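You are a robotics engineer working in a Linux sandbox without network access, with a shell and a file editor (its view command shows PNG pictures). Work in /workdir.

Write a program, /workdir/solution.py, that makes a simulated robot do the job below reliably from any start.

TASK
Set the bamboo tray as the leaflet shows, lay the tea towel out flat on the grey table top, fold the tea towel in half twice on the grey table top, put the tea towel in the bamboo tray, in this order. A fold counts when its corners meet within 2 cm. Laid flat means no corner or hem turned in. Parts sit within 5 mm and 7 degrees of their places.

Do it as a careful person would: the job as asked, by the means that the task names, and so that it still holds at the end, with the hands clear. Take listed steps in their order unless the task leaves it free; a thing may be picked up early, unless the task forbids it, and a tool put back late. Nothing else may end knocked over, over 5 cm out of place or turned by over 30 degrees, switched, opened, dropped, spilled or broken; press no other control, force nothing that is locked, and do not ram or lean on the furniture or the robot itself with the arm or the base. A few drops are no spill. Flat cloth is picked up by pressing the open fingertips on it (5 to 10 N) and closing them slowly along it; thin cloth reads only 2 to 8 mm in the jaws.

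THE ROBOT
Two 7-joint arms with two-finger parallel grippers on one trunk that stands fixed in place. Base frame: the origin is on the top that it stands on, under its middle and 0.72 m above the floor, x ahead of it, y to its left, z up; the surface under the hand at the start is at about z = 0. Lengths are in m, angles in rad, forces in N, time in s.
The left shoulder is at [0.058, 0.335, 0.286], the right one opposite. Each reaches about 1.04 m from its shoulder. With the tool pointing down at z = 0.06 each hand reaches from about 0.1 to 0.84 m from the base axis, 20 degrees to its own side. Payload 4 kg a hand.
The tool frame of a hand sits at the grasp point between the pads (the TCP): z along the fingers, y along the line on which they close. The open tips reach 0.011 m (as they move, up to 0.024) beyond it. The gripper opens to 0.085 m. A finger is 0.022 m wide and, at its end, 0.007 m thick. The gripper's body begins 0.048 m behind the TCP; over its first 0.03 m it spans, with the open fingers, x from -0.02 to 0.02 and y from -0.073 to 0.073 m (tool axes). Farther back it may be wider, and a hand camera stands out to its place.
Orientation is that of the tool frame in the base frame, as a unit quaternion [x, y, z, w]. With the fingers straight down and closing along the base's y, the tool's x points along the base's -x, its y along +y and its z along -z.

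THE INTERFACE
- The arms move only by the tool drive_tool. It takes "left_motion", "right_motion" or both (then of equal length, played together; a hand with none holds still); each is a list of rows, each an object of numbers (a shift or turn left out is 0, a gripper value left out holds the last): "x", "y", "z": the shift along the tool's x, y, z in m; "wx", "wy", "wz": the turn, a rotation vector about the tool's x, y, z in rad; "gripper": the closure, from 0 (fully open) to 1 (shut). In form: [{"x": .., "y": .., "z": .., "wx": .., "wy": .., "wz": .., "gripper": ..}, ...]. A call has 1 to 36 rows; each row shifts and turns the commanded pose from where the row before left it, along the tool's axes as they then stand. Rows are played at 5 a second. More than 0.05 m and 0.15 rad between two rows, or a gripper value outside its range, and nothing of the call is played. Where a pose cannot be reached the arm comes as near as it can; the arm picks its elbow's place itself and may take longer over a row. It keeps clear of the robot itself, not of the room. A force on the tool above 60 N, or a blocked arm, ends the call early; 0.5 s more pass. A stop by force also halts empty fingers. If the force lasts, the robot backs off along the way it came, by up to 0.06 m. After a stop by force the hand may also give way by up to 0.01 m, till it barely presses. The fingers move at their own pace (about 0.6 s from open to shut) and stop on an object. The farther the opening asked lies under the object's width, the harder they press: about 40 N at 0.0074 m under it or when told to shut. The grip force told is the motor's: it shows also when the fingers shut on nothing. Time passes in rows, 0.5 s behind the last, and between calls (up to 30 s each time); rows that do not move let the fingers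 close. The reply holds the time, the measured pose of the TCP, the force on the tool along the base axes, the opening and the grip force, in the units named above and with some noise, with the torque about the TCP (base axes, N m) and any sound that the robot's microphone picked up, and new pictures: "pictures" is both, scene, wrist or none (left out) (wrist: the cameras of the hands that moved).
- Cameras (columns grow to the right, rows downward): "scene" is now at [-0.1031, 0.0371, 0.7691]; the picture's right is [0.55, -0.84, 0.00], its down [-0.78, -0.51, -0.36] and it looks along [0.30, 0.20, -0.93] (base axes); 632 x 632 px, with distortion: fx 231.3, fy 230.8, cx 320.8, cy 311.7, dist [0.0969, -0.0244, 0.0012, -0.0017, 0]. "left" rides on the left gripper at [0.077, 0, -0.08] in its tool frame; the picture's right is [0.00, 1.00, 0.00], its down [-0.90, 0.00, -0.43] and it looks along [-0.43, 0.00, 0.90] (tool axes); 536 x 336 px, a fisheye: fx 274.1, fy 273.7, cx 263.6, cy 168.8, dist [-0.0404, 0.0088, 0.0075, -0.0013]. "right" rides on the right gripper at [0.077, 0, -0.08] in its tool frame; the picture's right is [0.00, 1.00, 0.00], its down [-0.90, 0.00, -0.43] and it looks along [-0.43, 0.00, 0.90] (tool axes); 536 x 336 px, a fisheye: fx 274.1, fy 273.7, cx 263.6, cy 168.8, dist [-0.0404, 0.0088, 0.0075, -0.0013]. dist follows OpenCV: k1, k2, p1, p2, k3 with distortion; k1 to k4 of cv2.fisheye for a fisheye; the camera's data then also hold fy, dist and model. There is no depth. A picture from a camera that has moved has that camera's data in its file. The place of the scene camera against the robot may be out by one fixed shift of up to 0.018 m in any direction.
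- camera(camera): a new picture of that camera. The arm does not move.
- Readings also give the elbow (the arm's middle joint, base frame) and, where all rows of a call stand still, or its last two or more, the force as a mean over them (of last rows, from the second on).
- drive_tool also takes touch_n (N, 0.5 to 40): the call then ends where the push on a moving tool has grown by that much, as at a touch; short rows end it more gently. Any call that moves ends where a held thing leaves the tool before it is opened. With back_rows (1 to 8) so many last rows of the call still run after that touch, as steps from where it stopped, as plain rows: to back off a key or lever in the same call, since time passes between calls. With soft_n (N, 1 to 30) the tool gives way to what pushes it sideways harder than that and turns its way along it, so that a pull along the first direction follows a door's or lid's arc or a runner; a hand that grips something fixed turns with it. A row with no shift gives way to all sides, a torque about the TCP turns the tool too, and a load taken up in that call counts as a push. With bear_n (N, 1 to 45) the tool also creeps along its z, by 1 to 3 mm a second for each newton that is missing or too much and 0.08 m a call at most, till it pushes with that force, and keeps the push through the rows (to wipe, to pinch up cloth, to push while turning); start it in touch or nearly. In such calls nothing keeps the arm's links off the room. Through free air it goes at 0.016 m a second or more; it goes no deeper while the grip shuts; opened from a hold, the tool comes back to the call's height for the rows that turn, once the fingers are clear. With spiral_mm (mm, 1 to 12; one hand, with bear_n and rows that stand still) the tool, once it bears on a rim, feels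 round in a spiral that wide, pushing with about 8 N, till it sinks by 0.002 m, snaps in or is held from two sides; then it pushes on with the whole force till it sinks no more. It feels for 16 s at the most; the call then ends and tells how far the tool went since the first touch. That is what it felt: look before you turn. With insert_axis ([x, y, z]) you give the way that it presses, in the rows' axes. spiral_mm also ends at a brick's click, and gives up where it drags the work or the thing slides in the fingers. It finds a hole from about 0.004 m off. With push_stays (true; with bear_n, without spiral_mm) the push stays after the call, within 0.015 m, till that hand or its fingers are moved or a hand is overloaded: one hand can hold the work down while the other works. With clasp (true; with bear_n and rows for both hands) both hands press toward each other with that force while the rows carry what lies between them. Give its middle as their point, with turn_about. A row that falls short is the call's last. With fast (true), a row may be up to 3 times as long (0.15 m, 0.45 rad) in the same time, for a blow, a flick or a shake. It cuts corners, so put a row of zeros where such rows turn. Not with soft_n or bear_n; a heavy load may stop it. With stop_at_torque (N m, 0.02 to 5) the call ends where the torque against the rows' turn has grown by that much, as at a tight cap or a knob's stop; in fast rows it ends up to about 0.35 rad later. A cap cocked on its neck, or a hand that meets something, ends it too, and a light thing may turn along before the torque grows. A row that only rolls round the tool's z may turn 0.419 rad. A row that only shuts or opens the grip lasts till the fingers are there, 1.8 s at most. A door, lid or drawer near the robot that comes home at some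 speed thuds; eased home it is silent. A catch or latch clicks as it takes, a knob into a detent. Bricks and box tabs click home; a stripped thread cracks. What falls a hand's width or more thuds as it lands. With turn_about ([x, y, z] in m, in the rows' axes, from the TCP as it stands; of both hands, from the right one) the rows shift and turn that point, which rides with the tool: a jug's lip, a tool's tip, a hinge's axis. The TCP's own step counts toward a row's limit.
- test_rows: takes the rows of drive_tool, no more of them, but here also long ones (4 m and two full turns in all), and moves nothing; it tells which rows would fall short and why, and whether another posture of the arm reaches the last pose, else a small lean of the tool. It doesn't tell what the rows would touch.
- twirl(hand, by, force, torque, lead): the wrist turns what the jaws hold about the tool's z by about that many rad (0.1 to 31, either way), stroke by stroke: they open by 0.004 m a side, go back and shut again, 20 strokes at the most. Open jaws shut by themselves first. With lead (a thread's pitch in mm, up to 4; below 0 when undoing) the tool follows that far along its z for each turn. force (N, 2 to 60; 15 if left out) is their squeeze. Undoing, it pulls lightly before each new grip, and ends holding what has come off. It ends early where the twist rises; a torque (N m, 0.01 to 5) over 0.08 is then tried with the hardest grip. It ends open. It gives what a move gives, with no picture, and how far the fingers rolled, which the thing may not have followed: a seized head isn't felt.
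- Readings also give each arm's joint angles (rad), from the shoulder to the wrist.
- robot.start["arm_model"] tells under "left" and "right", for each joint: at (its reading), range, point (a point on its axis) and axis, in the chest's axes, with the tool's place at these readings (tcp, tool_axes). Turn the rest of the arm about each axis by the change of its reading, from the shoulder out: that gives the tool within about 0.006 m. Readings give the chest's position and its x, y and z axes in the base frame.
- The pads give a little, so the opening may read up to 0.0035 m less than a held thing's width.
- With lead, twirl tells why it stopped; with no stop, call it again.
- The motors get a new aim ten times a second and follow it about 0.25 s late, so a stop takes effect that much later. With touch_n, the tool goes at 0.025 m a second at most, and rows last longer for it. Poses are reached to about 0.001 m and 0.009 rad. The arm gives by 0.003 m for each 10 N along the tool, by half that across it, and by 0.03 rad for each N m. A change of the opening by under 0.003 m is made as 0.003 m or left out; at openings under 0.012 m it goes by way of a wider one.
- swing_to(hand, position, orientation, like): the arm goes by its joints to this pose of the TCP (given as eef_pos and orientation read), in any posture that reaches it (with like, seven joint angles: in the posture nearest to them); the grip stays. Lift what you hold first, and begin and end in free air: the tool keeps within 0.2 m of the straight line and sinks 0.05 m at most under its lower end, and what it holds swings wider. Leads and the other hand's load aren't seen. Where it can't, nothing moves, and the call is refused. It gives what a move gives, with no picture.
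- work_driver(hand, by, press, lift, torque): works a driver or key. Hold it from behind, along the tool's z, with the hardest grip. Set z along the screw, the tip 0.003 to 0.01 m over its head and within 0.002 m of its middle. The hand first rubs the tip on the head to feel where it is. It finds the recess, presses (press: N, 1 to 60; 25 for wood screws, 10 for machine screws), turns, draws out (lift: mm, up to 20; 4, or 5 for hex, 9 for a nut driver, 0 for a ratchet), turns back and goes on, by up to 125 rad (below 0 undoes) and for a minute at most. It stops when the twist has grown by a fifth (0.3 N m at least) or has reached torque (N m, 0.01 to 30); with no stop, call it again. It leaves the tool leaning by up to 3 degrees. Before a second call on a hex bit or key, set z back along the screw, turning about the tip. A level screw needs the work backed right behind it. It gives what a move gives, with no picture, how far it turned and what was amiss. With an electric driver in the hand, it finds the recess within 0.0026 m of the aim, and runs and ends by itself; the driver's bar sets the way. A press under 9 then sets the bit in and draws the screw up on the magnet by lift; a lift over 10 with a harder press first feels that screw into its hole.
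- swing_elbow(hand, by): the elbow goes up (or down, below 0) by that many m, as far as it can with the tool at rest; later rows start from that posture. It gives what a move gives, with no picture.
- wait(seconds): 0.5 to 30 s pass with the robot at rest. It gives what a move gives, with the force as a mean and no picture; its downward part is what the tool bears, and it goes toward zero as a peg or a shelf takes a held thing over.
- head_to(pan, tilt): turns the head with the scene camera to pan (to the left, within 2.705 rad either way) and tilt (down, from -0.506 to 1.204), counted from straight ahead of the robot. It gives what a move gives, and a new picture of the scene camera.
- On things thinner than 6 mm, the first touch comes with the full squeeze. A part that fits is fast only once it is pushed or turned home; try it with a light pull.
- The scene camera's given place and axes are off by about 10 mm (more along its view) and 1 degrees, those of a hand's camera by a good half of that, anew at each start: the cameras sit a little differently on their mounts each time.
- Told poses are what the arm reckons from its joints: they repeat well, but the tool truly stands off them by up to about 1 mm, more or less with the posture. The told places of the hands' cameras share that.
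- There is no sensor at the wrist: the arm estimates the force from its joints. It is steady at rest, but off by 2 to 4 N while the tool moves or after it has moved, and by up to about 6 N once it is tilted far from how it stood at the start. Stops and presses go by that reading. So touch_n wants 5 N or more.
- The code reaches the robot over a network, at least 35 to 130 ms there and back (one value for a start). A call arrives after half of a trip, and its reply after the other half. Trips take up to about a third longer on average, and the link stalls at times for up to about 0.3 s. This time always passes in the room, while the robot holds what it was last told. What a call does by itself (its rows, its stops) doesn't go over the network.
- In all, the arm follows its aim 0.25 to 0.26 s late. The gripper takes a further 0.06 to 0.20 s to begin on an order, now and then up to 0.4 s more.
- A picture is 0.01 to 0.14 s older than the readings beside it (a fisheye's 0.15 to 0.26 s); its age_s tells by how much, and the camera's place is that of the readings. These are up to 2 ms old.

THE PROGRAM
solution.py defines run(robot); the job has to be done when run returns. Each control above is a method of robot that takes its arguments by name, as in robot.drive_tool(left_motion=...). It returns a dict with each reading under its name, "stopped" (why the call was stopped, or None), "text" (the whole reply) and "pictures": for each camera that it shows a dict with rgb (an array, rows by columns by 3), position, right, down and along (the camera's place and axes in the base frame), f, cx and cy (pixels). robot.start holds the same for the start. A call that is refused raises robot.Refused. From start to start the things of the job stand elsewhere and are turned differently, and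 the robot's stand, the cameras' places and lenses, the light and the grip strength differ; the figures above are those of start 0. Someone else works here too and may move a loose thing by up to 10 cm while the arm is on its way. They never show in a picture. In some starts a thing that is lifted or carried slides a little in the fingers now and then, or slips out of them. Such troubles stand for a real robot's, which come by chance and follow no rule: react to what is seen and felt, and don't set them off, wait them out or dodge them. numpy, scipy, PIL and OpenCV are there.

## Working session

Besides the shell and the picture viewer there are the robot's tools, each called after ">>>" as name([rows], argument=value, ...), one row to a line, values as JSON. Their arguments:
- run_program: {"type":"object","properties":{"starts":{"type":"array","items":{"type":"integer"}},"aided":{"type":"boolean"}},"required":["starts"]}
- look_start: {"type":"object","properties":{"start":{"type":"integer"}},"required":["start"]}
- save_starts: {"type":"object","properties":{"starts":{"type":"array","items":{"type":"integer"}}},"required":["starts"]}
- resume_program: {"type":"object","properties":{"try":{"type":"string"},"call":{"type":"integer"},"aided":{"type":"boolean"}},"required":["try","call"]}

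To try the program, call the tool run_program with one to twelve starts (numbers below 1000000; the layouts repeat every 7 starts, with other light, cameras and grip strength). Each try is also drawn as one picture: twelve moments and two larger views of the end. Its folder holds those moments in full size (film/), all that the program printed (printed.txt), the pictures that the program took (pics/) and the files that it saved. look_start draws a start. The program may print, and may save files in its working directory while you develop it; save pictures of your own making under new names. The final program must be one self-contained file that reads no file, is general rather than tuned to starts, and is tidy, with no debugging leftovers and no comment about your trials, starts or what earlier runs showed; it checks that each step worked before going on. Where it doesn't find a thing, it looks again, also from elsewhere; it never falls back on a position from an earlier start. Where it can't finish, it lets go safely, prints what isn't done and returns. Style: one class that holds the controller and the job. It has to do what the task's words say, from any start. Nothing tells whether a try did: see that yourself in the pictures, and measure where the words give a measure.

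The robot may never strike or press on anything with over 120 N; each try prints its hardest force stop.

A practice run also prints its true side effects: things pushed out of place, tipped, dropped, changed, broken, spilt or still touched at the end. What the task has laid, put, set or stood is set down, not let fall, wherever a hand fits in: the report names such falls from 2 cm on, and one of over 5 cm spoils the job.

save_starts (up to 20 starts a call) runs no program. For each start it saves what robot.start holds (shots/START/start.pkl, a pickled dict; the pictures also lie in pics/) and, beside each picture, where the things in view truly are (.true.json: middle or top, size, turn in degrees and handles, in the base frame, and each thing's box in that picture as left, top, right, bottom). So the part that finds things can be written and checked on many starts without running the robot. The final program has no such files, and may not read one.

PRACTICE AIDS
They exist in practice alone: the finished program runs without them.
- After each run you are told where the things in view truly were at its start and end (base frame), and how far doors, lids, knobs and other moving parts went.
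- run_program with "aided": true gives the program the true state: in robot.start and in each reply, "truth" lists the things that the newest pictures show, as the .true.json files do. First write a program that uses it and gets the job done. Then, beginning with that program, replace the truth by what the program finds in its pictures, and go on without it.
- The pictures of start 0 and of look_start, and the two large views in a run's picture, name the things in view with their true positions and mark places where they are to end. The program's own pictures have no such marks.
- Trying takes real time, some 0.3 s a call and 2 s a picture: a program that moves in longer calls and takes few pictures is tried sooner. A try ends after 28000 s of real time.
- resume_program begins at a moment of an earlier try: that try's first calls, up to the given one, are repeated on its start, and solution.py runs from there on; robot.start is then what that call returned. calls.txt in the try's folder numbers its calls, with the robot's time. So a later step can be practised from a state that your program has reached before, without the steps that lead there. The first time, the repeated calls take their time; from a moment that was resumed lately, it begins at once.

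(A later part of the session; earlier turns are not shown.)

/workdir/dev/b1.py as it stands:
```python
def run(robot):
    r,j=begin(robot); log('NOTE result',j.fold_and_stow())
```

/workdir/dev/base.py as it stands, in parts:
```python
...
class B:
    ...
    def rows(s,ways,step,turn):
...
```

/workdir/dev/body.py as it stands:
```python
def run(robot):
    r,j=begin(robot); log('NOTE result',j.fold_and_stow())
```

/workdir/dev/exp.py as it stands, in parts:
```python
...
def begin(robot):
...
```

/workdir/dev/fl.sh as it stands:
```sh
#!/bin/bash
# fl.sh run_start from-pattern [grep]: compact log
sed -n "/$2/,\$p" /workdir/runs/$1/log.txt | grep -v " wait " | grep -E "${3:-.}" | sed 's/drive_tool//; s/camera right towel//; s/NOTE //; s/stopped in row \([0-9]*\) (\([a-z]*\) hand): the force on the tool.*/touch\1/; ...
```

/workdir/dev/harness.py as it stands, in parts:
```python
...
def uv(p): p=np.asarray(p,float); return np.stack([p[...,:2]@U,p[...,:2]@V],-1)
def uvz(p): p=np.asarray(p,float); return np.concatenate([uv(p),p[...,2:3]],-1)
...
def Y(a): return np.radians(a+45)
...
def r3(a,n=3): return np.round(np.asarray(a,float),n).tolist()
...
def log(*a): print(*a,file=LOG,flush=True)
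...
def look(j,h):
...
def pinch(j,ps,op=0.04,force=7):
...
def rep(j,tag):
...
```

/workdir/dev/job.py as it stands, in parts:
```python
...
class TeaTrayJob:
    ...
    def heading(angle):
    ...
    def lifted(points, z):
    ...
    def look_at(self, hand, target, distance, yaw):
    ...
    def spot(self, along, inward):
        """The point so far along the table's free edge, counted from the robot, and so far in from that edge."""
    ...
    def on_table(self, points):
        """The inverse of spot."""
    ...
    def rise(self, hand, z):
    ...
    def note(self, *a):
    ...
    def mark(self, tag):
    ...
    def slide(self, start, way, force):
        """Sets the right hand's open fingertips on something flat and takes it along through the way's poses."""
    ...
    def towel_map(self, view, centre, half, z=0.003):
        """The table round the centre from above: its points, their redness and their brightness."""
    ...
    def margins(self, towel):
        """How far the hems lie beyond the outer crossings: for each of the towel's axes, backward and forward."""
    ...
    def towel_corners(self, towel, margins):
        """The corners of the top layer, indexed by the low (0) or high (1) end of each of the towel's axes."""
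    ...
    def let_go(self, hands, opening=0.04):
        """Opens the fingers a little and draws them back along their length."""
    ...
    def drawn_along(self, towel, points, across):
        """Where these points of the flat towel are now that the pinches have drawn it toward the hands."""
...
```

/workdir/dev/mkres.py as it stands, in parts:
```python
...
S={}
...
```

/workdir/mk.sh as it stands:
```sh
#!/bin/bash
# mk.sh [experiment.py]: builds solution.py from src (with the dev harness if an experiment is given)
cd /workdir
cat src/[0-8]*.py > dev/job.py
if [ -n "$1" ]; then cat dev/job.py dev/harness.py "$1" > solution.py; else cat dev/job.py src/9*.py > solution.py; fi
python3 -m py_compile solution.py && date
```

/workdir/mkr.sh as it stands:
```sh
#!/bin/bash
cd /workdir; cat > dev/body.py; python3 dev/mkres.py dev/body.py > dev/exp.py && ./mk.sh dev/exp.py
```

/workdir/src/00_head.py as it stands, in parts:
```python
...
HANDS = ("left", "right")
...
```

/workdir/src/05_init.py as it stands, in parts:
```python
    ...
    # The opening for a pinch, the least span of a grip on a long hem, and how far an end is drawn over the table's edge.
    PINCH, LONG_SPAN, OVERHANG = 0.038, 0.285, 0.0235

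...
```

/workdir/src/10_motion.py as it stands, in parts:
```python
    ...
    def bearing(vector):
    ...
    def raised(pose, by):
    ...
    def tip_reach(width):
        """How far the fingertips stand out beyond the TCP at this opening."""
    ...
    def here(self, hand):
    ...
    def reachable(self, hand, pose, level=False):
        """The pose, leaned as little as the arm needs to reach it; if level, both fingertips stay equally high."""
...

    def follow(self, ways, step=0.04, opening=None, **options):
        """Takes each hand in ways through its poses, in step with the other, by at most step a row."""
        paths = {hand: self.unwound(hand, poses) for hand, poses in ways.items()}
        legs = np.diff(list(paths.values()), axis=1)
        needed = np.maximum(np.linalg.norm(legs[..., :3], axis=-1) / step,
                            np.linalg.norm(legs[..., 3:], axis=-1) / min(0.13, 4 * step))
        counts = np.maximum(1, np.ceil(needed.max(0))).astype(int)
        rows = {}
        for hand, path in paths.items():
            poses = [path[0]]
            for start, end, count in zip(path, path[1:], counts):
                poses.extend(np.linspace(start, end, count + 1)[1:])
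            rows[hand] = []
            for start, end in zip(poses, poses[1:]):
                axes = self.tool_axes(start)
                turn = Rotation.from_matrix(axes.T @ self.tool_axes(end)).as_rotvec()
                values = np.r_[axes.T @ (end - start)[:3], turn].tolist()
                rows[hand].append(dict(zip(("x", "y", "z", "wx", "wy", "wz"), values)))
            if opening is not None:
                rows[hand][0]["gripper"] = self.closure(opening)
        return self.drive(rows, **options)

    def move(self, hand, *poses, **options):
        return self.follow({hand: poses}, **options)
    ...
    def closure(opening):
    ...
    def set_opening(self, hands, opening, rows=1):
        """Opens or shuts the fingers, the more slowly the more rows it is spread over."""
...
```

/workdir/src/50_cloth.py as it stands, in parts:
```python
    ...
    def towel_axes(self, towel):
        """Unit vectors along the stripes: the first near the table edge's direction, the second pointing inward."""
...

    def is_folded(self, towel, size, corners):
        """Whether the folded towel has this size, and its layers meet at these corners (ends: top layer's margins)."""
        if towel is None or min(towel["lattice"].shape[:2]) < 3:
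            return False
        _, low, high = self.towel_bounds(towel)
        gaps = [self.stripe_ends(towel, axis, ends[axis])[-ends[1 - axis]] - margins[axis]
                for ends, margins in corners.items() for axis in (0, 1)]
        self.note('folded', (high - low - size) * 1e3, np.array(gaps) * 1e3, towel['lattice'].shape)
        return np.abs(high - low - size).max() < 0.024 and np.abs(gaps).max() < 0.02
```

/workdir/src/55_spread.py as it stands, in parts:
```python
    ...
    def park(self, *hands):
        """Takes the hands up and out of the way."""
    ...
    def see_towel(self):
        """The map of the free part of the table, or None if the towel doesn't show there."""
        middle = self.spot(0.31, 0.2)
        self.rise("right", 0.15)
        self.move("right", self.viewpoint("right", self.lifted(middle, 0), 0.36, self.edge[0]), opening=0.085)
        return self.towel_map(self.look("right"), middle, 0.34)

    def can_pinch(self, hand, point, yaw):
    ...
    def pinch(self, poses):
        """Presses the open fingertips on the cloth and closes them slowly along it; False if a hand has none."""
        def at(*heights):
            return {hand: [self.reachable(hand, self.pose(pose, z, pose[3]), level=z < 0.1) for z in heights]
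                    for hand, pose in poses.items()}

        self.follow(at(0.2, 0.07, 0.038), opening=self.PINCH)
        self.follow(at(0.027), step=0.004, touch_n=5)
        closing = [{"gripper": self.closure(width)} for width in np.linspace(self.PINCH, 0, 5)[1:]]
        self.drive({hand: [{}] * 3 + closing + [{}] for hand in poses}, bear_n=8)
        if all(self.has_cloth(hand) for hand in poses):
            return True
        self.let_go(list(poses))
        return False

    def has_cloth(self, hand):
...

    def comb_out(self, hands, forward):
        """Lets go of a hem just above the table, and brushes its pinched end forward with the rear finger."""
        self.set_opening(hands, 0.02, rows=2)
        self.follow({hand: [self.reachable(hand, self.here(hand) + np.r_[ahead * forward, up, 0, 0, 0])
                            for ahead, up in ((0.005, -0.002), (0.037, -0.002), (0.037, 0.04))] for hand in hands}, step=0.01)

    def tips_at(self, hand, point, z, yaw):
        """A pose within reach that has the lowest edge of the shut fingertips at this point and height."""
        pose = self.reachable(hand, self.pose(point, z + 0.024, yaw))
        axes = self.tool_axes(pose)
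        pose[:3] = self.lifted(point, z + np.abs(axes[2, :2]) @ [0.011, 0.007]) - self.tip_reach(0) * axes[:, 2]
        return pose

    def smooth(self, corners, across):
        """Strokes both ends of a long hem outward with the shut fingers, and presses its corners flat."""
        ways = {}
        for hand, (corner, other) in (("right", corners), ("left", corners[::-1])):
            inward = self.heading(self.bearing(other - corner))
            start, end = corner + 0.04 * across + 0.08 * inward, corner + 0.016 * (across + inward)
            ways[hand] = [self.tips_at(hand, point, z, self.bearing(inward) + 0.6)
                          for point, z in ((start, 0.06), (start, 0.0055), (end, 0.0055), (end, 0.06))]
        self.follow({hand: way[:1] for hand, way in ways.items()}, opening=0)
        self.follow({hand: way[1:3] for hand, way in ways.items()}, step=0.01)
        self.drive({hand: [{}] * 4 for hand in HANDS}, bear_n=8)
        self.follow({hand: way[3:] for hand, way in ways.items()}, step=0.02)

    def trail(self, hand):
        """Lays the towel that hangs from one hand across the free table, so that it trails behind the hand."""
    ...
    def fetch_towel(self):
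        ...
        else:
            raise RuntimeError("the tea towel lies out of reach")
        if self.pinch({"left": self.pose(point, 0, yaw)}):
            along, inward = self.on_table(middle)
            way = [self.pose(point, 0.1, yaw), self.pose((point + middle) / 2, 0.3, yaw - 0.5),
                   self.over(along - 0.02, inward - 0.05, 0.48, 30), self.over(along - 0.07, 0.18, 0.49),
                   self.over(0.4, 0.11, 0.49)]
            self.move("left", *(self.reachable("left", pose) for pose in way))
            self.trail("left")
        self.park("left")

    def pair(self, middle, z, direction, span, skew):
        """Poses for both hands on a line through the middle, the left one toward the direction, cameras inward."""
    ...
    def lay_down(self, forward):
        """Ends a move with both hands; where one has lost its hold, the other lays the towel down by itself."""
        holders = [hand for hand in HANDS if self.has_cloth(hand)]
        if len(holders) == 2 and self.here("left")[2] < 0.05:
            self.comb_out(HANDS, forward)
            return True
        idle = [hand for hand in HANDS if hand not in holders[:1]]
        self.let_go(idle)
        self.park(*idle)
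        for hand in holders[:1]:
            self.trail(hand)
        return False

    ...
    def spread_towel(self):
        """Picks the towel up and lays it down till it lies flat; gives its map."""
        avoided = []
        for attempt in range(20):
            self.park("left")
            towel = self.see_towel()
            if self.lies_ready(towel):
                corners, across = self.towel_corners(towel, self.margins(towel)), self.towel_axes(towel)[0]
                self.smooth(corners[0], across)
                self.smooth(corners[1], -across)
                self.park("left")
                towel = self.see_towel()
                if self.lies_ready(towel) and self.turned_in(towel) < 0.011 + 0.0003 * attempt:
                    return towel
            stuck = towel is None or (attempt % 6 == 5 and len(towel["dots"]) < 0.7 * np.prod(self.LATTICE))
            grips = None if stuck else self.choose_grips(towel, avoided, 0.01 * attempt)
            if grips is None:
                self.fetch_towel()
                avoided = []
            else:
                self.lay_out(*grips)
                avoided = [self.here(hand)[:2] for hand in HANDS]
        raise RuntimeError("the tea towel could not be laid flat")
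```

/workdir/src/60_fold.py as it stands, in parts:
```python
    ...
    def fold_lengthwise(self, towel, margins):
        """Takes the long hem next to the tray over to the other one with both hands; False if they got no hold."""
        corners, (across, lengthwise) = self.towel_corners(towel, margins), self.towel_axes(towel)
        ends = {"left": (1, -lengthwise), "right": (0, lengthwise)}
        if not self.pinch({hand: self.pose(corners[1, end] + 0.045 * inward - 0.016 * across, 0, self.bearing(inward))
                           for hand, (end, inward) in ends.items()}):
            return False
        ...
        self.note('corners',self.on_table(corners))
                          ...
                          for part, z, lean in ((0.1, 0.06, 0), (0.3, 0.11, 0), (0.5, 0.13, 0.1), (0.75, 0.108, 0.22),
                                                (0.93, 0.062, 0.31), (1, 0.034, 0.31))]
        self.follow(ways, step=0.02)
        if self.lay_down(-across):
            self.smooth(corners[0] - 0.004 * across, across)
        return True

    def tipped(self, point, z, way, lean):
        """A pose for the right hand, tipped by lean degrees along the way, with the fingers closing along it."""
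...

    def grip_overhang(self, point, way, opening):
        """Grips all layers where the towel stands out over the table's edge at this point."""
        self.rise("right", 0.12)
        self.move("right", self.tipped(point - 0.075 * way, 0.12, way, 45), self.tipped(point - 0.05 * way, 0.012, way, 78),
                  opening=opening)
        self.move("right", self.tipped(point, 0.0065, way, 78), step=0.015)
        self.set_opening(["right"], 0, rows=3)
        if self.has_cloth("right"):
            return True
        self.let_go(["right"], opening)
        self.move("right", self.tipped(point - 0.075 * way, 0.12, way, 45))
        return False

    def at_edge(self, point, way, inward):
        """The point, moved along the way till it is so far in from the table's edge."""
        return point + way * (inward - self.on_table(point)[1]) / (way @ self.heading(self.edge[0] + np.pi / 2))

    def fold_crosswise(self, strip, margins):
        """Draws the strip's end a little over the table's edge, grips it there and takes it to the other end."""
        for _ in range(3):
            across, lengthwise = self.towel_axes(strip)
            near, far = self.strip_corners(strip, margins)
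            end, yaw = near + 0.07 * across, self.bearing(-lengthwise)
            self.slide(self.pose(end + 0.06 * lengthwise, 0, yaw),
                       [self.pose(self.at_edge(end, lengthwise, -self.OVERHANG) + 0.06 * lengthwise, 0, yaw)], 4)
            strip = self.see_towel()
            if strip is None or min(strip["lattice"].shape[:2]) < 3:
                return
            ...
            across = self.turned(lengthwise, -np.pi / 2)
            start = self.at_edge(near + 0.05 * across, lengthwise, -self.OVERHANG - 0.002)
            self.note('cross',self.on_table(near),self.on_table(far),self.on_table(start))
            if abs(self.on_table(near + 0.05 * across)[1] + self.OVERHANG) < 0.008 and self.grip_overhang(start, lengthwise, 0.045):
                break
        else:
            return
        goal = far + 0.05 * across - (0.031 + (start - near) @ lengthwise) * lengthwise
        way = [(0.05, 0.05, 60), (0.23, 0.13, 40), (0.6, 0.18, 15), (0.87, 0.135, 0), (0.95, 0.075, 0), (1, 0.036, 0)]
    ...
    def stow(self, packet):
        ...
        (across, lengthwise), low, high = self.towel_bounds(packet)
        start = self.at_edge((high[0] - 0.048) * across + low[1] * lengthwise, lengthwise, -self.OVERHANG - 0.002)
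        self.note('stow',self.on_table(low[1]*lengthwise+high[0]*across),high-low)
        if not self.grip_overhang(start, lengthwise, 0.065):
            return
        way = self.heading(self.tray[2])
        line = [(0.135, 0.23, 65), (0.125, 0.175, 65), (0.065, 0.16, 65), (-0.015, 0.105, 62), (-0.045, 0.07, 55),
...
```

```bash
cd /workdir; python3 - <<'E'
p='/workdir/src/10_motion.py'; s=open(p).read()
s=s.replace("def follow(self, ways, step=0.04, opening=None, **options):","def follow(self, ways, step=0.04, opening=None, gradually=False, **options):")
s=s.replace('''            if opening is not None:
                rows[hand][0]["gripper"] = self.closure(opening)
''','''            if opening is not None:
                widths = np.linspace(self.width(hand), opening, len(poses) if gradually else 2)[1:]
                for row, width in zip(rows[hand], widths):
                    row["gripper"] = self.closure(width)
''')
open(p,'w').write(s)
p='/workdir/src/05_init.py'; s=open(p).read()
s=s.replace("0.285, 0.0235","0.285, 0.02"); open(p,'w').write(s)
p='/workdir/src/50_cloth.py'; s=open(p).read()
s=s.replace('''    def is_folded(''','''    def outer_corner(self, towel, ends):
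        """The corner of the outline round all layers, at the low (0) or high (1) end of each of the towel's axes."""
        ways = self.towel_axes(towel) * (2 * np.array(ends) - 1)[:, None]
        places = towel["points"][towel["stripes"]] @ ways.T
        near = np.linalg.norm(places - places[places.sum(1).argmax()], axis=1) < 0.06
        return np.percentile(places[near], 99, axis=0) @ ways

    def is_folded(''')
open(p,'w').write(s)
p='/workdir/src/55_spread.py'; s=open(p).read()
s=s.replace('''        if all(self.has_cloth(hand) for hand in poses):
            return True
''','''        self.follow({hand: [self.raised(self.here(hand), 0.008)] for hand in poses})
        if all(self.has_cloth(hand) for hand in poses):
            return True
''')
a=s.index("    def comb_out("); b=s.index("    def tips_at(")
s=s[:a]+'''    def comb_out(self, forward):
        """Lets go of a hem just above the table, and brushes its pinched ends forward with the rear fingers."""
        self.set_opening(HANDS, 0.02, rows=2)
        ways = {}
        for hand in HANDS:
            pose = self.here(hand)
            ways[hand] = [self.reachable(hand, self.pose(pose[:2] + ahead * forward, z, pose[3]))
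                          for ahead, z in ((0.008, 0.034), (0.033, 0.034), (0.037, 0.075))]
        self.follow(ways, step=0.01)

'''+s[b:]
s=s.replace("self.comb_out(HANDS, forward)","self.comb_out(forward)").replace("[{}] * 4 for hand in HANDS}, bear_n=8","[{}] * 5 for hand in HANDS}, bear_n=8")
s=s.replace('''        middle = self.spot(0.31, 0.2)
        self.rise("right", 0.15)
''','''        middle = self.spot(0.31, 0.2)
        if self.on_table(self.here("left"))[0] < 0.6 or self.here("left")[2] < 0.3:
            self.park("left")
        self.rise("right", 0.15)
''')
s=s.replace('''            self.park("left")
            towel = self.see_towel()
            if self.lies''','''            towel = self.see_towel()
            if self.lies''').replace('''                self.park("left")
                towel = self.see''','''                towel = self.see''').replace('''            self.trail("left")
        self.park("left")
''','''            self.trail("left")
''')
open(p,'w').write(s)
p='/workdir/src/60_fold.py'; s=open(p).read()
s=s.replace("(1, 0.034, 0.31))]","(1, 0.033, 0.31))]")
s=s.replace('''        if self.lay_down(-across):
            self.smooth(corners[0] - 0.004 * across, across)
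''','''        strip = self.see_towel() if self.lay_down(-across) else None
        self.mark('LAID')
        if strip is not None:
            corners = np.array([self.outer_corner(strip, (0, end)) for end in (0, 1)])
            self.note('outer',self.on_table(corners))
            if np.linalg.norm(corners[1] - corners[0]) > 0.32:
                self.smooth(corners, across)
''')
s=s.replace('''        self.park("left")
        strip = self.see_towel()
        self.mark('FOLD1')''','''        strip = self.see_towel()
        self.mark('FOLD1')''')
a=s.index("    def grip_overhang("); b=s.index("    def at_edge(")
s=s[:a]+'''    def grip_overhang(self, point, way, opening):
        """Grips all layers where the towel stands out over the table's edge, on the line through this point.

        The lower fingertip feels for the edge and stays close to it while the fingers shut, to scoop up what droops.
        """
        def at(tips, z, lean, width):
            reach = self.tip_reach(width) * np.sin(np.radians(lean)) - width / 2 * np.cos(np.radians(lean))
            return self.tipped(self.at_edge(point, way, tips - reach), z, way, lean)

        self.rise("right", 0.12)
        self.move("right", at(-0.09, 0.12, 45, opening), at(-0.05, 0.012, 78, opening), opening=opening)
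        self.move("right", at(-0.003, 0.0065, 78, opening), step=0.012)
        self.move("right", at(0.007, 0.0065, 78, opening), step=0.002, touch_n=7)
        felt = self.on_table(self.here("right"))[1] - self.on_table(at(0, 0.0065, 78, opening))[1]
        self.note('felt',felt)
        self.move("right", at(felt - 0.002, 0.0065, 78, 0), step=0.0015, opening=0, gradually=True)
        self.set_opening(["right"], 0)
        if self.has_cloth("right"):
            self.move("right", self.raised(self.here("right"), 0.012))
            return True
        self.set_opening(["right"], opening)
        self.move("right", at(-0.05, 0.012, 78, opening), at(-0.09, 0.12, 45, opening))
        return False

'''+s[b:]
s=s.replace('''            start = self.at_edge(near + 0.05 * across, lengthwise, -self.OVERHANG - 0.002)
            self.note('cross',self.on_table(near),self.on_table(far),self.on_table(start))
            if abs(self.on_table(near + 0.05 * across)[1] + self.OVERHANG) < 0.008 and self.grip_overhang(start, lengthwise, 0.045):
                break
        else:
            return
''','''            end = near + 0.05 * across
            self.note('cross',self.on_table(near),self.on_table(far),self.on_table(end))
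            if abs(self.on_table(end)[1] + self.OVERHANG) < 0.006 and self.grip_overhang(end, lengthwise, 0.05):
                break
        else:
            return
        start = self.here("right")[:2]
''')
s=s.replace("end, yaw = near + 0.07 * across, self.bearing(-lengthwise)","end, yaw = near + 0.05 * across, self.bearing(-lengthwise)")
s=s.replace('''            self.slide(self.pose(end + 0.06 * lengthwise, 0, yaw),
                       [self.pose(self.at_edge(end, lengthwise, -self.OVERHANG) + 0.06 * lengthwise, 0, yaw)], 4)''',
'''            start, goal = (self.pose(place + 0.02 * across + 0.06 * lengthwise, 0, yaw)
                           for place in (end, self.at_edge(end, lengthwise, -self.OVERHANG)))
            self.slide(start, [goal], 4)''')
s=s.replace('''        start = self.at_edge((high[0] - 0.048) * across + low[1] * lengthwise, lengthwise, -self.OVERHANG - 0.002)
''','')
s=s.replace('''        if not self.grip_overhang(start, lengthwise, 0.065):
            return
''','''        if not self.grip_overhang((high[0] - 0.048) * across + low[1] * lengthwise, lengthwise, 0.065):
            return
        start = self.here("right")[:2]
''')
open(p,'w').write(s)
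E
./mkr.sh < dev/b1.py
```

```text
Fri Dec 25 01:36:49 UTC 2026
```

>>> resume_program(try="035_start19", call=264, aided=true)

```text
start 19: the program ran to its end; ended at 667 s after 95 calls; force stops 0; side effects: none; picture: runs/044_start19/film.png
truly, at the start (base frame, m): brewing cup middle [0.388, 0.118, 0.037], turned 35.0 degrees; steel infuser middle [0.258, 0.025, 0.032], turned 35.0 degrees; china lid middle [0.379, 0.01, 0.021], turned 35.0 degrees; tasting bowl middle [0.306, -0.042, 0.027], turned 35.0 degrees; sample jar middle [0.446, 0.054, 0.032], turned 35.0 degrees; sand timer middle [0.32, 0.075, 0.042], turned 35.0 degrees; tea towel middle [0.588, 0.655, 0.017], its own corners [[0.648, 0.542, 0.001], [0.746, 0.611, 0.001], [0.558, 0.821, 0.001], [0.446, 0.727, 0.001]], 43% lying open; grey table top top [0.235, 0.289, 0.0], turned -135.0 degrees; bamboo tray top [0.589, 0.309, 0.006], turned 45.0 degrees; tasting leaflet middle [0.223, 0.575, 0.133], turned 53.0 degrees; bamboo tray middle [0.56, 0.338, 0.012], turned 45.0 degrees; short parts board middle [0.346, 0.039, 0.003], turned 35.0 degrees
truly, at the end (base frame, m): brewing cup middle [0.413, 0.355, 0.037], turned 60.0 degrees; steel infuser middle [0.413, 0.355, 0.052], turned 92.0 degrees; china lid middle [0.414, 0.355, 0.086], turned 68.0 degrees; tasting bowl middle [0.469, 0.41, 0.027], turned 65.0 degrees; sample jar middle [0.517, 0.458, 0.032], turned 59.0 degrees; sand timer middle [0.554, 0.495, 0.042], turned 64.0 degrees; tea towel middle [0.603, 0.333, 0.014], its own corners [[0.563, 0.234, 0.007], [0.581, 0.228, 0.007], [0.564, 0.225, 0.008], [0.581, 0.234, 0.017]], 27% lying open; grey table top top [0.235, 0.289, 0.0], turned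 -135.0 degrees; bamboo tray top [0.589, 0.309, 0.006], turned 45.0 degrees; bamboo tray middle [0.56, 0.338, 0.012], turned 45.0 degrees; tasting leaflet middle [0.223, 0.575, 0.133], turned 53.0 degrees
```

```bash
cd /workdir; r=$(ls runs | tail -1); W=200 dev/fl.sh $r '^1 ' 'NOTE|right towel|touch'; python3 dev/tz.py 5 0.19 0.0012 $(grep "REP" runs/$r/log.txt | awk -v r=$r '{print r":"$4}')
```

```text
4  [[.158 .024 .001] [.433 .035 .004] [.45 -.317 .008] [.173 -.322 .001]] 1.0 .011
ready [[.1701 .4493] [.1512 .4304]] [[.0375 .0447] [.3927 .3991]]
17  [[.158 .032 .001] [.432 .039 .005] [.45 -.317 .005] [.173 -.322 .001]] 1.0 .007
ready [[.1703 .4496] [.1519 .4312]] [[.0376 .0454] [.3944 .4004]]
missing [4.0 1.0 .0 2.0 -1.0 .0 3.0 3.0 1.0 1.0]
REP FLAT 17  z [1 5 5 1] 1.0 .007
19  t505/56 {touch_n: 5} l[.4173 -.0075 .0273] w.0381 F[.9 -2.0 -.2] r[.4318 -.2718 .0262] w.0384 F[-.5 1.4 -.1] 
25  [[.173 .032 .001] [.42 .023 .014] [.446 -.285 .028] [.192 -.321 .001]] .91 .028
corners [[[.19 .0389] [.1698 .3956]] [[.4693 .048] [.449 .403]]]
33  [[.146 .028 .001] [.142 .009 .002] [.198 -.324 .009] [.198 -.318 .001]] .51 .019
REP LAID 33 01:-4/-19|19 23:0/-6|10 z [1 2 9 1] .51 .019
outer [[.1959 .0376] [.1359 .3831]]
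42  [[.128 .057 .001] [.122 .044 .001] [.186 -.302 .005] [.187 -.293 .001]] .52 .019
REP FOLD1 42 01:0/0|15 23:-1/-9|10 z [1 1 5 1] .52 .019
folded [1.4667 .2919] [-1.0 .0 -14.0 -17.0] [4.0 9.0 2.0]
44  t570/173 {touch_n: 5} r[.2419 -.229 .0132] w.0853 F[-2.8 .8 1.3] touch9
51  [[.145 -.032 .001] [.139 -.045 .001] [.202 -.391 -.001] [.203 -.381 -.007]] .52 .019
cross [.1995 -.029] [.1326 .3214] [.2486 -.0196]
55  t587/193 {touch_n: 7} r[.2478 -.3782 .0068] w.0503 F[.2 -3.4 .0] touch5
felt -.0017
65  [[.144 -.031 .001] [.132 -.042 .001] [.135 -.023 .006] [.138 -.042 .016]] .27 .037
REP FOLD2 65 01:0/0|17 02:-9/8|13 03:-6/-11|19 12:4/19|20 13:6/1|16 23:3/-18|21 z [1 1 6 16] .27 .037
folded [7.0298 6.1534] [1.0 13.0] [3.0 5.0 2.0]
71  t618/253 {touch_n: 5} r[.2044 -.1051 .0153] w.0853 F[.5 .3 .6] touch9
79  [[.313 -.371 .001] [.328 -.363 .001] [.321 -.38 .004] [.322 -.362 .015]] .27 .035
stow [.3398 -.0145] [.1595 .1889]
83  t643/314 {touch_n: 7} r[.2922 -.3722 .0071] w.0653 F[-.1 -3.7 .9] touch6
felt -.0004
94  [[.564 -.233 .007] [.572 -.25 .007] [.558 -.24 .008] [.576 -.245 .017]] .27 .039
recess [.0106 .0473]
REP STOWED 94 01:-0/0|19 02:-6/-7|9 03:13/-13|21 12:-14/10|17 13:4/4|12 23:18/-6|21 z [7 7 8 17] .27 .039
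folded [6.4827 1.4232] [14.0 1.0] [5.0 3.0 2.0]
result True
```

View /workdir/v/a.png

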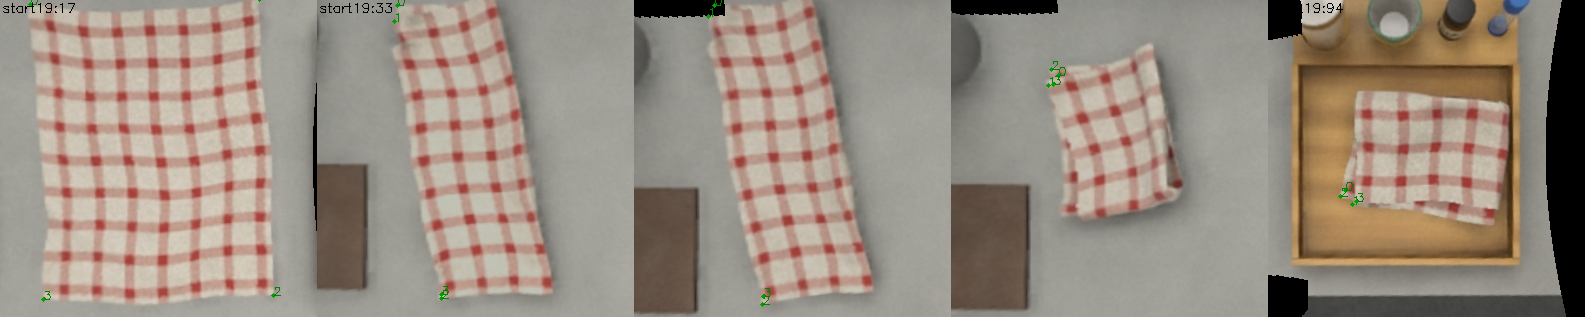

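```bash
cd /workdir; cat > dev/b2.py <<'E'
def run(robot):
    r,j=begin(robot); t=j.see_towel(); m=j.margins(t); c=j.towel_corners(t,m); across,way=j.towel_axes(t)
    end=c[:,0].mean(0); yaw=j.bearing(-way)
    j.slide(j.pose(end+0.05*way,0,yaw),[j.pose(j.at_edge(end,way,-j.OVERHANG)+0.05*way,0,yaw)],4)
    t=j.see_towel(); mm=m.copy(); mm[1,0]+=(9-t['lattice'].shape[1])*0.04; c=j.towel_corners(t,mm); near,far=c.mean(0); way=j.heading(j.bearing(far-near))
    j.grip_overhang(near,way,0.05); start=j.here('right')[:2]
    goal=far-(0.029+(start-near)@way)*way
    for part,z,lean in [(0.03,0.05,60),(0.15,0.1,35),(0.4,0.12,10),(0.7,0.1,0),(0.9,0.06,0),(1,0.034,0)]:
        j.move('right',j.tipped(start+part*(goal-start),z,way,lean),step=0.02)
        if part>0.1: j.look_at('left',j.lifted(j.spot(0.3,0.15),0.03),0.36,Y(180)) if 0 else j.look('scene')
    j.let_go(['right']); j.see_towel(); rep(j,'fold')
E
./mkr.sh < dev/b2.py
```

```text
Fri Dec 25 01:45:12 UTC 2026
```

>>> resume_program(try="035_start19", call=264, aided=true)

```text
start 19: the program ran to its end; ended at 520 s after 43 calls; force stops 0; side effects: none; picture: runs/045_start19/film.png
truly, at the start (base frame, m): brewing cup middle [0.388, 0.118, 0.037], turned 35.0 degrees; steel infuser middle [0.258, 0.025, 0.032], turned 35.0 degrees; china lid middle [0.379, 0.01, 0.021], turned 35.0 degrees; tasting bowl middle [0.306, -0.042, 0.027], turned 35.0 degrees; sample jar middle [0.446, 0.054, 0.032], turned 35.0 degrees; sand timer middle [0.32, 0.075, 0.042], turned 35.0 degrees; tea towel middle [0.588, 0.655, 0.017], its own corners [[0.648, 0.542, 0.001], [0.746, 0.611, 0.001], [0.558, 0.821, 0.001], [0.446, 0.727, 0.001]], 43% lying open; grey table top top [0.235, 0.289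, 0.0], turned -135.0 degrees; bamboo tray top [0.589, 0.309, 0.006], turned 45.0 degrees; tasting leaflet middle [0.223, 0.575, 0.133], turned 53.0 degrees; bamboo tray middle [0.56, 0.338, 0.012], turned 45.0 degrees; short parts board middle [0.346, 0.039, 0.003], turned 35.0 degrees
truly, at the end (base frame, m): brewing cup middle [0.413, 0.355, 0.037], turned 60.0 degrees; steel infuser middle [0.413, 0.355, 0.052], turned 92.0 degrees; china lid middle [0.414, 0.355, 0.086], turned 68.0 degrees; tasting bowl middle [0.469, 0.41, 0.027], turned 65.0 degrees; sample jar middle [0.517, 0.458, 0.032], turned 59.0 degrees; sand timer middle [0.554, 0.495, 0.042], turned 64.0 degrees; tea towel middle [0.29, 0.128, 0.005], its own corners [[0.131, 0.092, 0.001], [0.32, 0.295, 0.004], [0.274, 0.093, 0.014], [0.308, 0.099, 0.003]], 48% lying open; grey table top top [0.235, 0.289, 0.0], turned -135.0 degrees; bamboo tray top [0.589, 0.309, 0.006], turned 45.0 degrees; bamboo tray middle [0.56, 0.338, 0.012], turned 45.0 degrees; tasting leaflet middle [0.223, 0.575, 0.133], turned 53.0 degrees
```

```bash
cd /workdir; r=$(ls runs | tail -1); W=200 dev/fl.sh $r '^1 ' 'NOTE|towel'; python3 dev/raw.py 3 0.8 $r $(ls runs/$r/p0*.pkl | tail -6 | sed "s/.*p0*\([0-9]*\)_.*/\1/")
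```

```text
4  [[.158 .024 .001] [.433 .035 .004] [.45 -.317 .008] [.173 -.322 .001]] 1.0 .011
13  [[.159 -.029 .001] [.434 -.02 .005] [.451 -.376 .007] [.173 -.377 -.007]] 1.0 .009
felt -.0006
24 camera scene towel [[.159 -.029 .001] [.435 -.022 .005] [.421 -.373 .036] [.232 -.369 .001]] .87 .1
27 camera scene towel [[.159 -.029 .001] [.435 -.022 .005] [.385 -.343 .083] [.288 -.304 .009]] .74 .119
30 camera scene towel [[.159 -.029 .001] [.435 -.022 .004] [.264 -.203 .016] [.293 -.217 .009]] .56 .098
33 camera scene towel [[.159 -.029 .001] [.435 -.022 .004] [.261 -.158 .012] [.291 -.175 .003]] .5 .059
36 camera scene towel [[.158 -.028 .001] [.435 -.018 .004] [.26 -.127 .015] [.288 -.148 .003]] .48 .043
42  [[.158 -.028 .001] [.435 -.018 .004] [.26 -.128 .014] [.288 -.148 .003]] .48 .042
REP fold 42 23:-28/20|36 z [1 4 14 3] .48 .042
```

View /workdir/v/a.png

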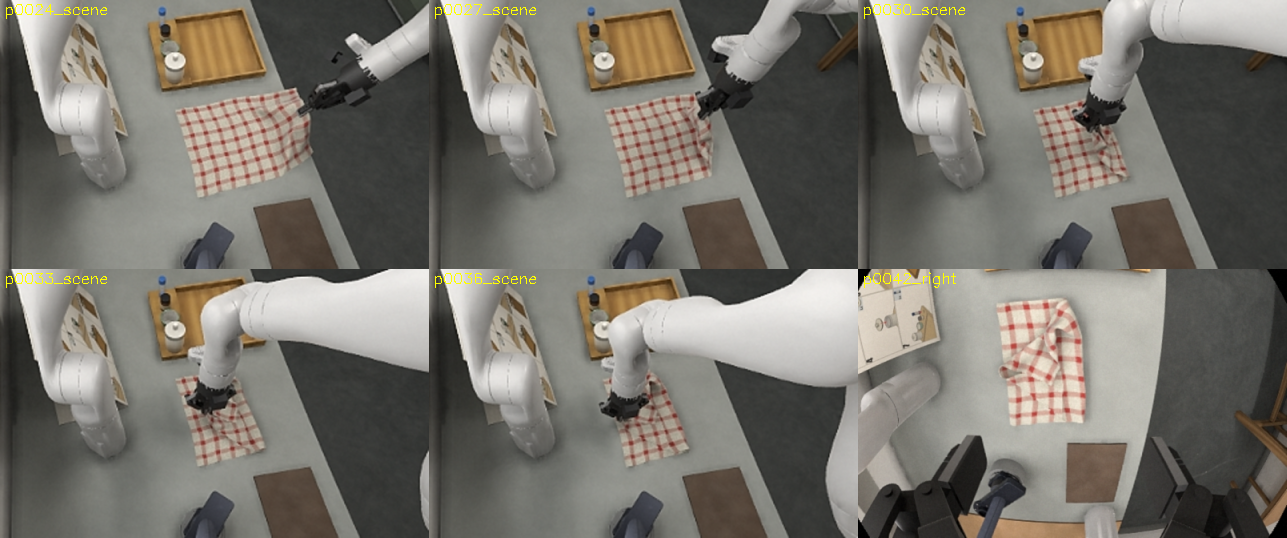

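```bash
cd /workdir; cat >> dev/harness.py <<'E'
def stage(j,tag,ends):
    out=[]
    for h in HANDS:
        v=j.look(h); t=j.towel_map(v,j.here(h)[:2],0.16,0.006); d=uv(t['dots']); e=ends[h]
        d=d[(np.abs(np.abs(d[:,1]-e[1])-0.06)<0.025)]; out.append(h[0]+str(np.sort(np.round((d[:,0]-e[0])*1e3).astype(int)).tolist()))
    c=uvz(j.robot.truth['tea towel']['own_corners']); k={h:np.argsort(np.abs(c[:,1]-ends[h][1]))[:2] for h in HANDS}
    log('NOTE',tag,j.robot.n,*out,*[h[0]+str(np.round((c[np.sort(k[h])]-np.r_[ends[h],0])*1e3).astype(int).tolist()) for h in HANDS])
E
cat > dev/b2.py <<'E'
def run(robot):
    r,j=begin(robot); t=j.see_towel(); m=j.margins(t); c=j.towel_corners(t,m); across,lw=j.towel_axes(t); log('NOTE margins',r3(m))
    ends={"left":(1,-lw),"right":(0,lw)}
    j.pinch({h:j.pose(c[1,e]+0.018*i-0.016*across,0,j.bearing(i)) for h,(e,i) in ends.items()})
    c=j.drawn_along(t,c,across); S={h:j.here(h) for h in HANDS}; G={}; E={h:uv(c[0,e]) for h,(e,i) in ends.items()}
    for h,(e,i) in ends.items():
        line=c[0,e]-c[1,e]; G[h]=S[h][:2]+line*(1-2*(S[h][:2]-c[1,e])@line/(line@line)); log('NOTE held',r3((c[1,e]-S[h][:2])@across))
    def at(h,part,z,lean,more=0): return j.reachable(h,j.pose(S[h][:2]+part*(G[h]-S[h][:2])-more*across,z,S[h][3],lean*across))
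    j.follow({h:[at(h,*a) for a in ((0.1,0.06,0),(0.3,0.11,0),(0.5,0.13,0.1),(0.75,0.108,0.22),(0.93,0.062,0.31,0.012),(1,0.036,0.31,0.022))] for h in HANDS},step=0.02)
    stage(j,'over',E)
    j.follow({h:[at(h,1,0.032,0.31,0.01)] for h in HANDS},step=0.005); stage(j,'back',E)
    j.set_opening(HANDS,0.03,rows=3); stage(j,'open',E)
    j.follow({h:[at(h,1,0.035,0,0.015),at(h,1,0.035,0,0.05),at(h,1,0.06,0,0.05)] for h in HANDS},step=0.01); stage(j,'comb',E)
    s=j.see_towel(); rep(j,'laid'); j.smooth(np.array([j.outer_corner(s,(0,e)) for e in (0,1)]),across); j.see_towel(); rep(j,'smooth')
E
./mkr.sh < dev/b2.py
```

```text
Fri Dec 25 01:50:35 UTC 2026
```

>>> resume_program(try="035_start19", call=264, aided=true)

```text
start 19: the program ran to its end; ended at 541 s after 47 calls; force stops 0; side effects: none; picture: runs/046_start19/film.png
truly, at the start (base frame, m): brewing cup middle [0.388, 0.118, 0.037], turned 35.0 degrees; steel infuser middle [0.258, 0.025, 0.032], turned 35.0 degrees; china lid middle [0.379, 0.01, 0.021], turned 35.0 degrees; tasting bowl middle [0.306, -0.042, 0.027], turned 35.0 degrees; sample jar middle [0.446, 0.054, 0.032], turned 35.0 degrees; sand timer middle [0.32, 0.075, 0.042], turned 35.0 degrees; tea towel middle [0.588, 0.655, 0.017], its own corners [[0.648, 0.542, 0.001], [0.746, 0.611, 0.001], [0.558, 0.821, 0.001], [0.446, 0.727, 0.001]], 43% lying open; grey table top top [0.235, 0.289, 0.0], turned -135.0 degrees; bamboo tray top [0.589, 0.309, 0.006], turned 45.0 degrees; tasting leaflet middle [0.223, 0.575, 0.133], turned 53.0 degrees; bamboo tray middle [0.56, 0.338, 0.012], turned 45.0 degrees; short parts board middle [0.346, 0.039, 0.003], turned 35.0 degrees
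truly, at the end (base frame, m): brewing cup middle [0.413, 0.355, 0.037], turned 60.0 degrees; steel infuser middle [0.413, 0.355, 0.052], turned 92.0 degrees; china lid middle [0.414, 0.355, 0.086], turned 68.0 degrees; tasting bowl middle [0.469, 0.41, 0.027], turned 65.0 degrees; sample jar middle [0.517, 0.458, 0.032], turned 59.0 degrees; sand timer middle [0.554, 0.495, 0.042], turned 64.0 degrees; tea towel middle [0.304, 0.034, 0.003], its own corners [[0.117, 0.101, 0.001], [0.143, 0.099, 0.023], [0.412, -0.122, 0.001], [0.39, -0.127, 0.001]], 53% lying open; grey table top top [0.235, 0.289, 0.0], turned -135.0 degrees; bamboo tray top [0.589, 0.309, 0.006], turned 45.0 degrees; bamboo tray middle [0.56, 0.338, 0.012], turned 45.0 degrees; tasting leaflet middle [0.223, 0.575, 0.133], turned 53.0 degrees
```

>>> resume_program(try="035_start18", call=282, aided=true)

```text
start 18: the program ran to its end; ended at 615 s after 47 calls; force stops 0; side effects: none; picture: runs/047_start18/film.png
truly, at the start (base frame, m): brewing cup middle [0.408, 0.124, 0.037], turned 40.0 degrees; steel infuser middle [0.286, 0.02, 0.032], turned 40.0 degrees; china lid middle [0.408, 0.016, 0.021], turned 40.0 degrees; tasting bowl middle [0.339, -0.042, 0.027], turned 40.0 degrees; sample jar middle [0.471, 0.065, 0.032], turned 40.0 degrees; sand timer middle [0.344, 0.076, 0.042], turned 40.0 degrees; tea towel middle [0.588, 0.655, 0.017], its own corners [[0.648, 0.542, 0.001], [0.746, 0.611, 0.001], [0.558, 0.821, 0.001], [0.446, 0.727, 0.001]], 43% lying open; grey table top top [0.235, 0.289, 0.0], turned -135.0 degrees; bamboo tray top [0.589, 0.309, 0.006], turned 45.0 degrees; short parts board middle [0.373, 0.041, 0.003], turned 40.0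 degrees; tasting leaflet middle [0.189, 0.62, 0.133], turned 41.0 degrees; bamboo tray middle [0.56, 0.338, 0.012], turned 45.0 degrees
truly, at the end (base frame, m): brewing cup middle [0.413, 0.355, 0.037], turned 69.0 degrees; steel infuser middle [0.413, 0.355, 0.052], turned 89.0 degrees; china lid middle [0.414, 0.356, 0.086], turned 69.0 degrees; tasting bowl middle [0.468, 0.41, 0.027], turned 70.0 degrees; sample jar middle [0.517, 0.459, 0.032], turned 69.0 degrees; sand timer middle [0.555, 0.495, 0.042], turned 69.0 degrees; tea towel middle [0.256, 0.059, 0.003], its own corners [[0.079, 0.126, 0.001], [0.08, 0.129, 0.017], [0.346, -0.1, 0.002], [0.341, -0.102, 0.001]], 52% lying open; grey table top top [0.235, 0.289, 0.0], turned -135.0 degrees; bamboo tray top [0.589, 0.309, 0.006], turned 45.0 degrees; bamboo tray middle [0.56, 0.338, 0.012], turned 45.0 degrees; tasting leaflet middle [0.189, 0.62, 0.133], turned 41.0 degrees
```

```bash
cd /workdir; for r in $(ls runs | tail -2); do W=200 dev/fl.sh $r '^1 ' 'NOTE'; done;  python3 dev/raw.py 4 0.7 $r $(ls runs/$r/p0*.pkl | tail -10 | head -8 | sed "s/.*p0*\([0-9]*\)_.*/\1/" | awk '{a[NR]=$1} END{print a[1],a[3],a[5],a[7],a[2],a[4],a[6],a[8]}')
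```

```text
margins [[.027 .014] [.014 .025]]
held .036
held .039
over 17 l[50 93] r[29 100] l[[-11 0 1] [22 -29 14]] r[[21 1 23] [0 4 1]]
back 22 l[19 53 92] r[31 69 105] l[[-11 0 1] [34 -30 11]] r[[33 2 20] [3 4 1]]
open 27 l[17 53 92] r[27 67 105] l[[-12 0 1] [34 -36 24]] r[[20 0 14] [2 3 1]]
comb 32 l[16 52 91] r[27 66 104] l[[-12 0 1] [8 -19 22]] r[[18 -2 3] [2 3 1]]
REP laid 37 01:20/-20|35 23:16/-5|17 z [1 22 3 1] .52 .022
REP smooth 46 01:17/-20|34 23:0/-0|23 z [1 23 1 1] .53 .023
margins [[.026 .014] [.014 .025]]
held .031
held .029
over 17 l[12 47 85 126] r[20 55 92 145] l[[-6 2 1] [17 -3 11]] r[[14 0 20] [2 1 1]]
back 22 l[16 45 83] r[23 58 94 143] l[[-6 2 1] [29 -3 8]] r[[25 1 16] [5 1 1]]
open 27 l[45 83] r[19 58 94 143] l[[-6 2 1] [39 -10 26]] r[[11 -1 14] [4 0 1]]
comb 32 l[8 44 83] r[19 58 96 139] l[[-6 2 1] [0 1 20]] r[[9 -2 2] [4 0 1]]
REP laid 37 01:6/-1|20 23:5/-2|5 z [1 20 2 1] .51 .02
REP smooth 46 01:3/1|16 23:5/-2|5 z [1 17 2 1] .52 .017
```

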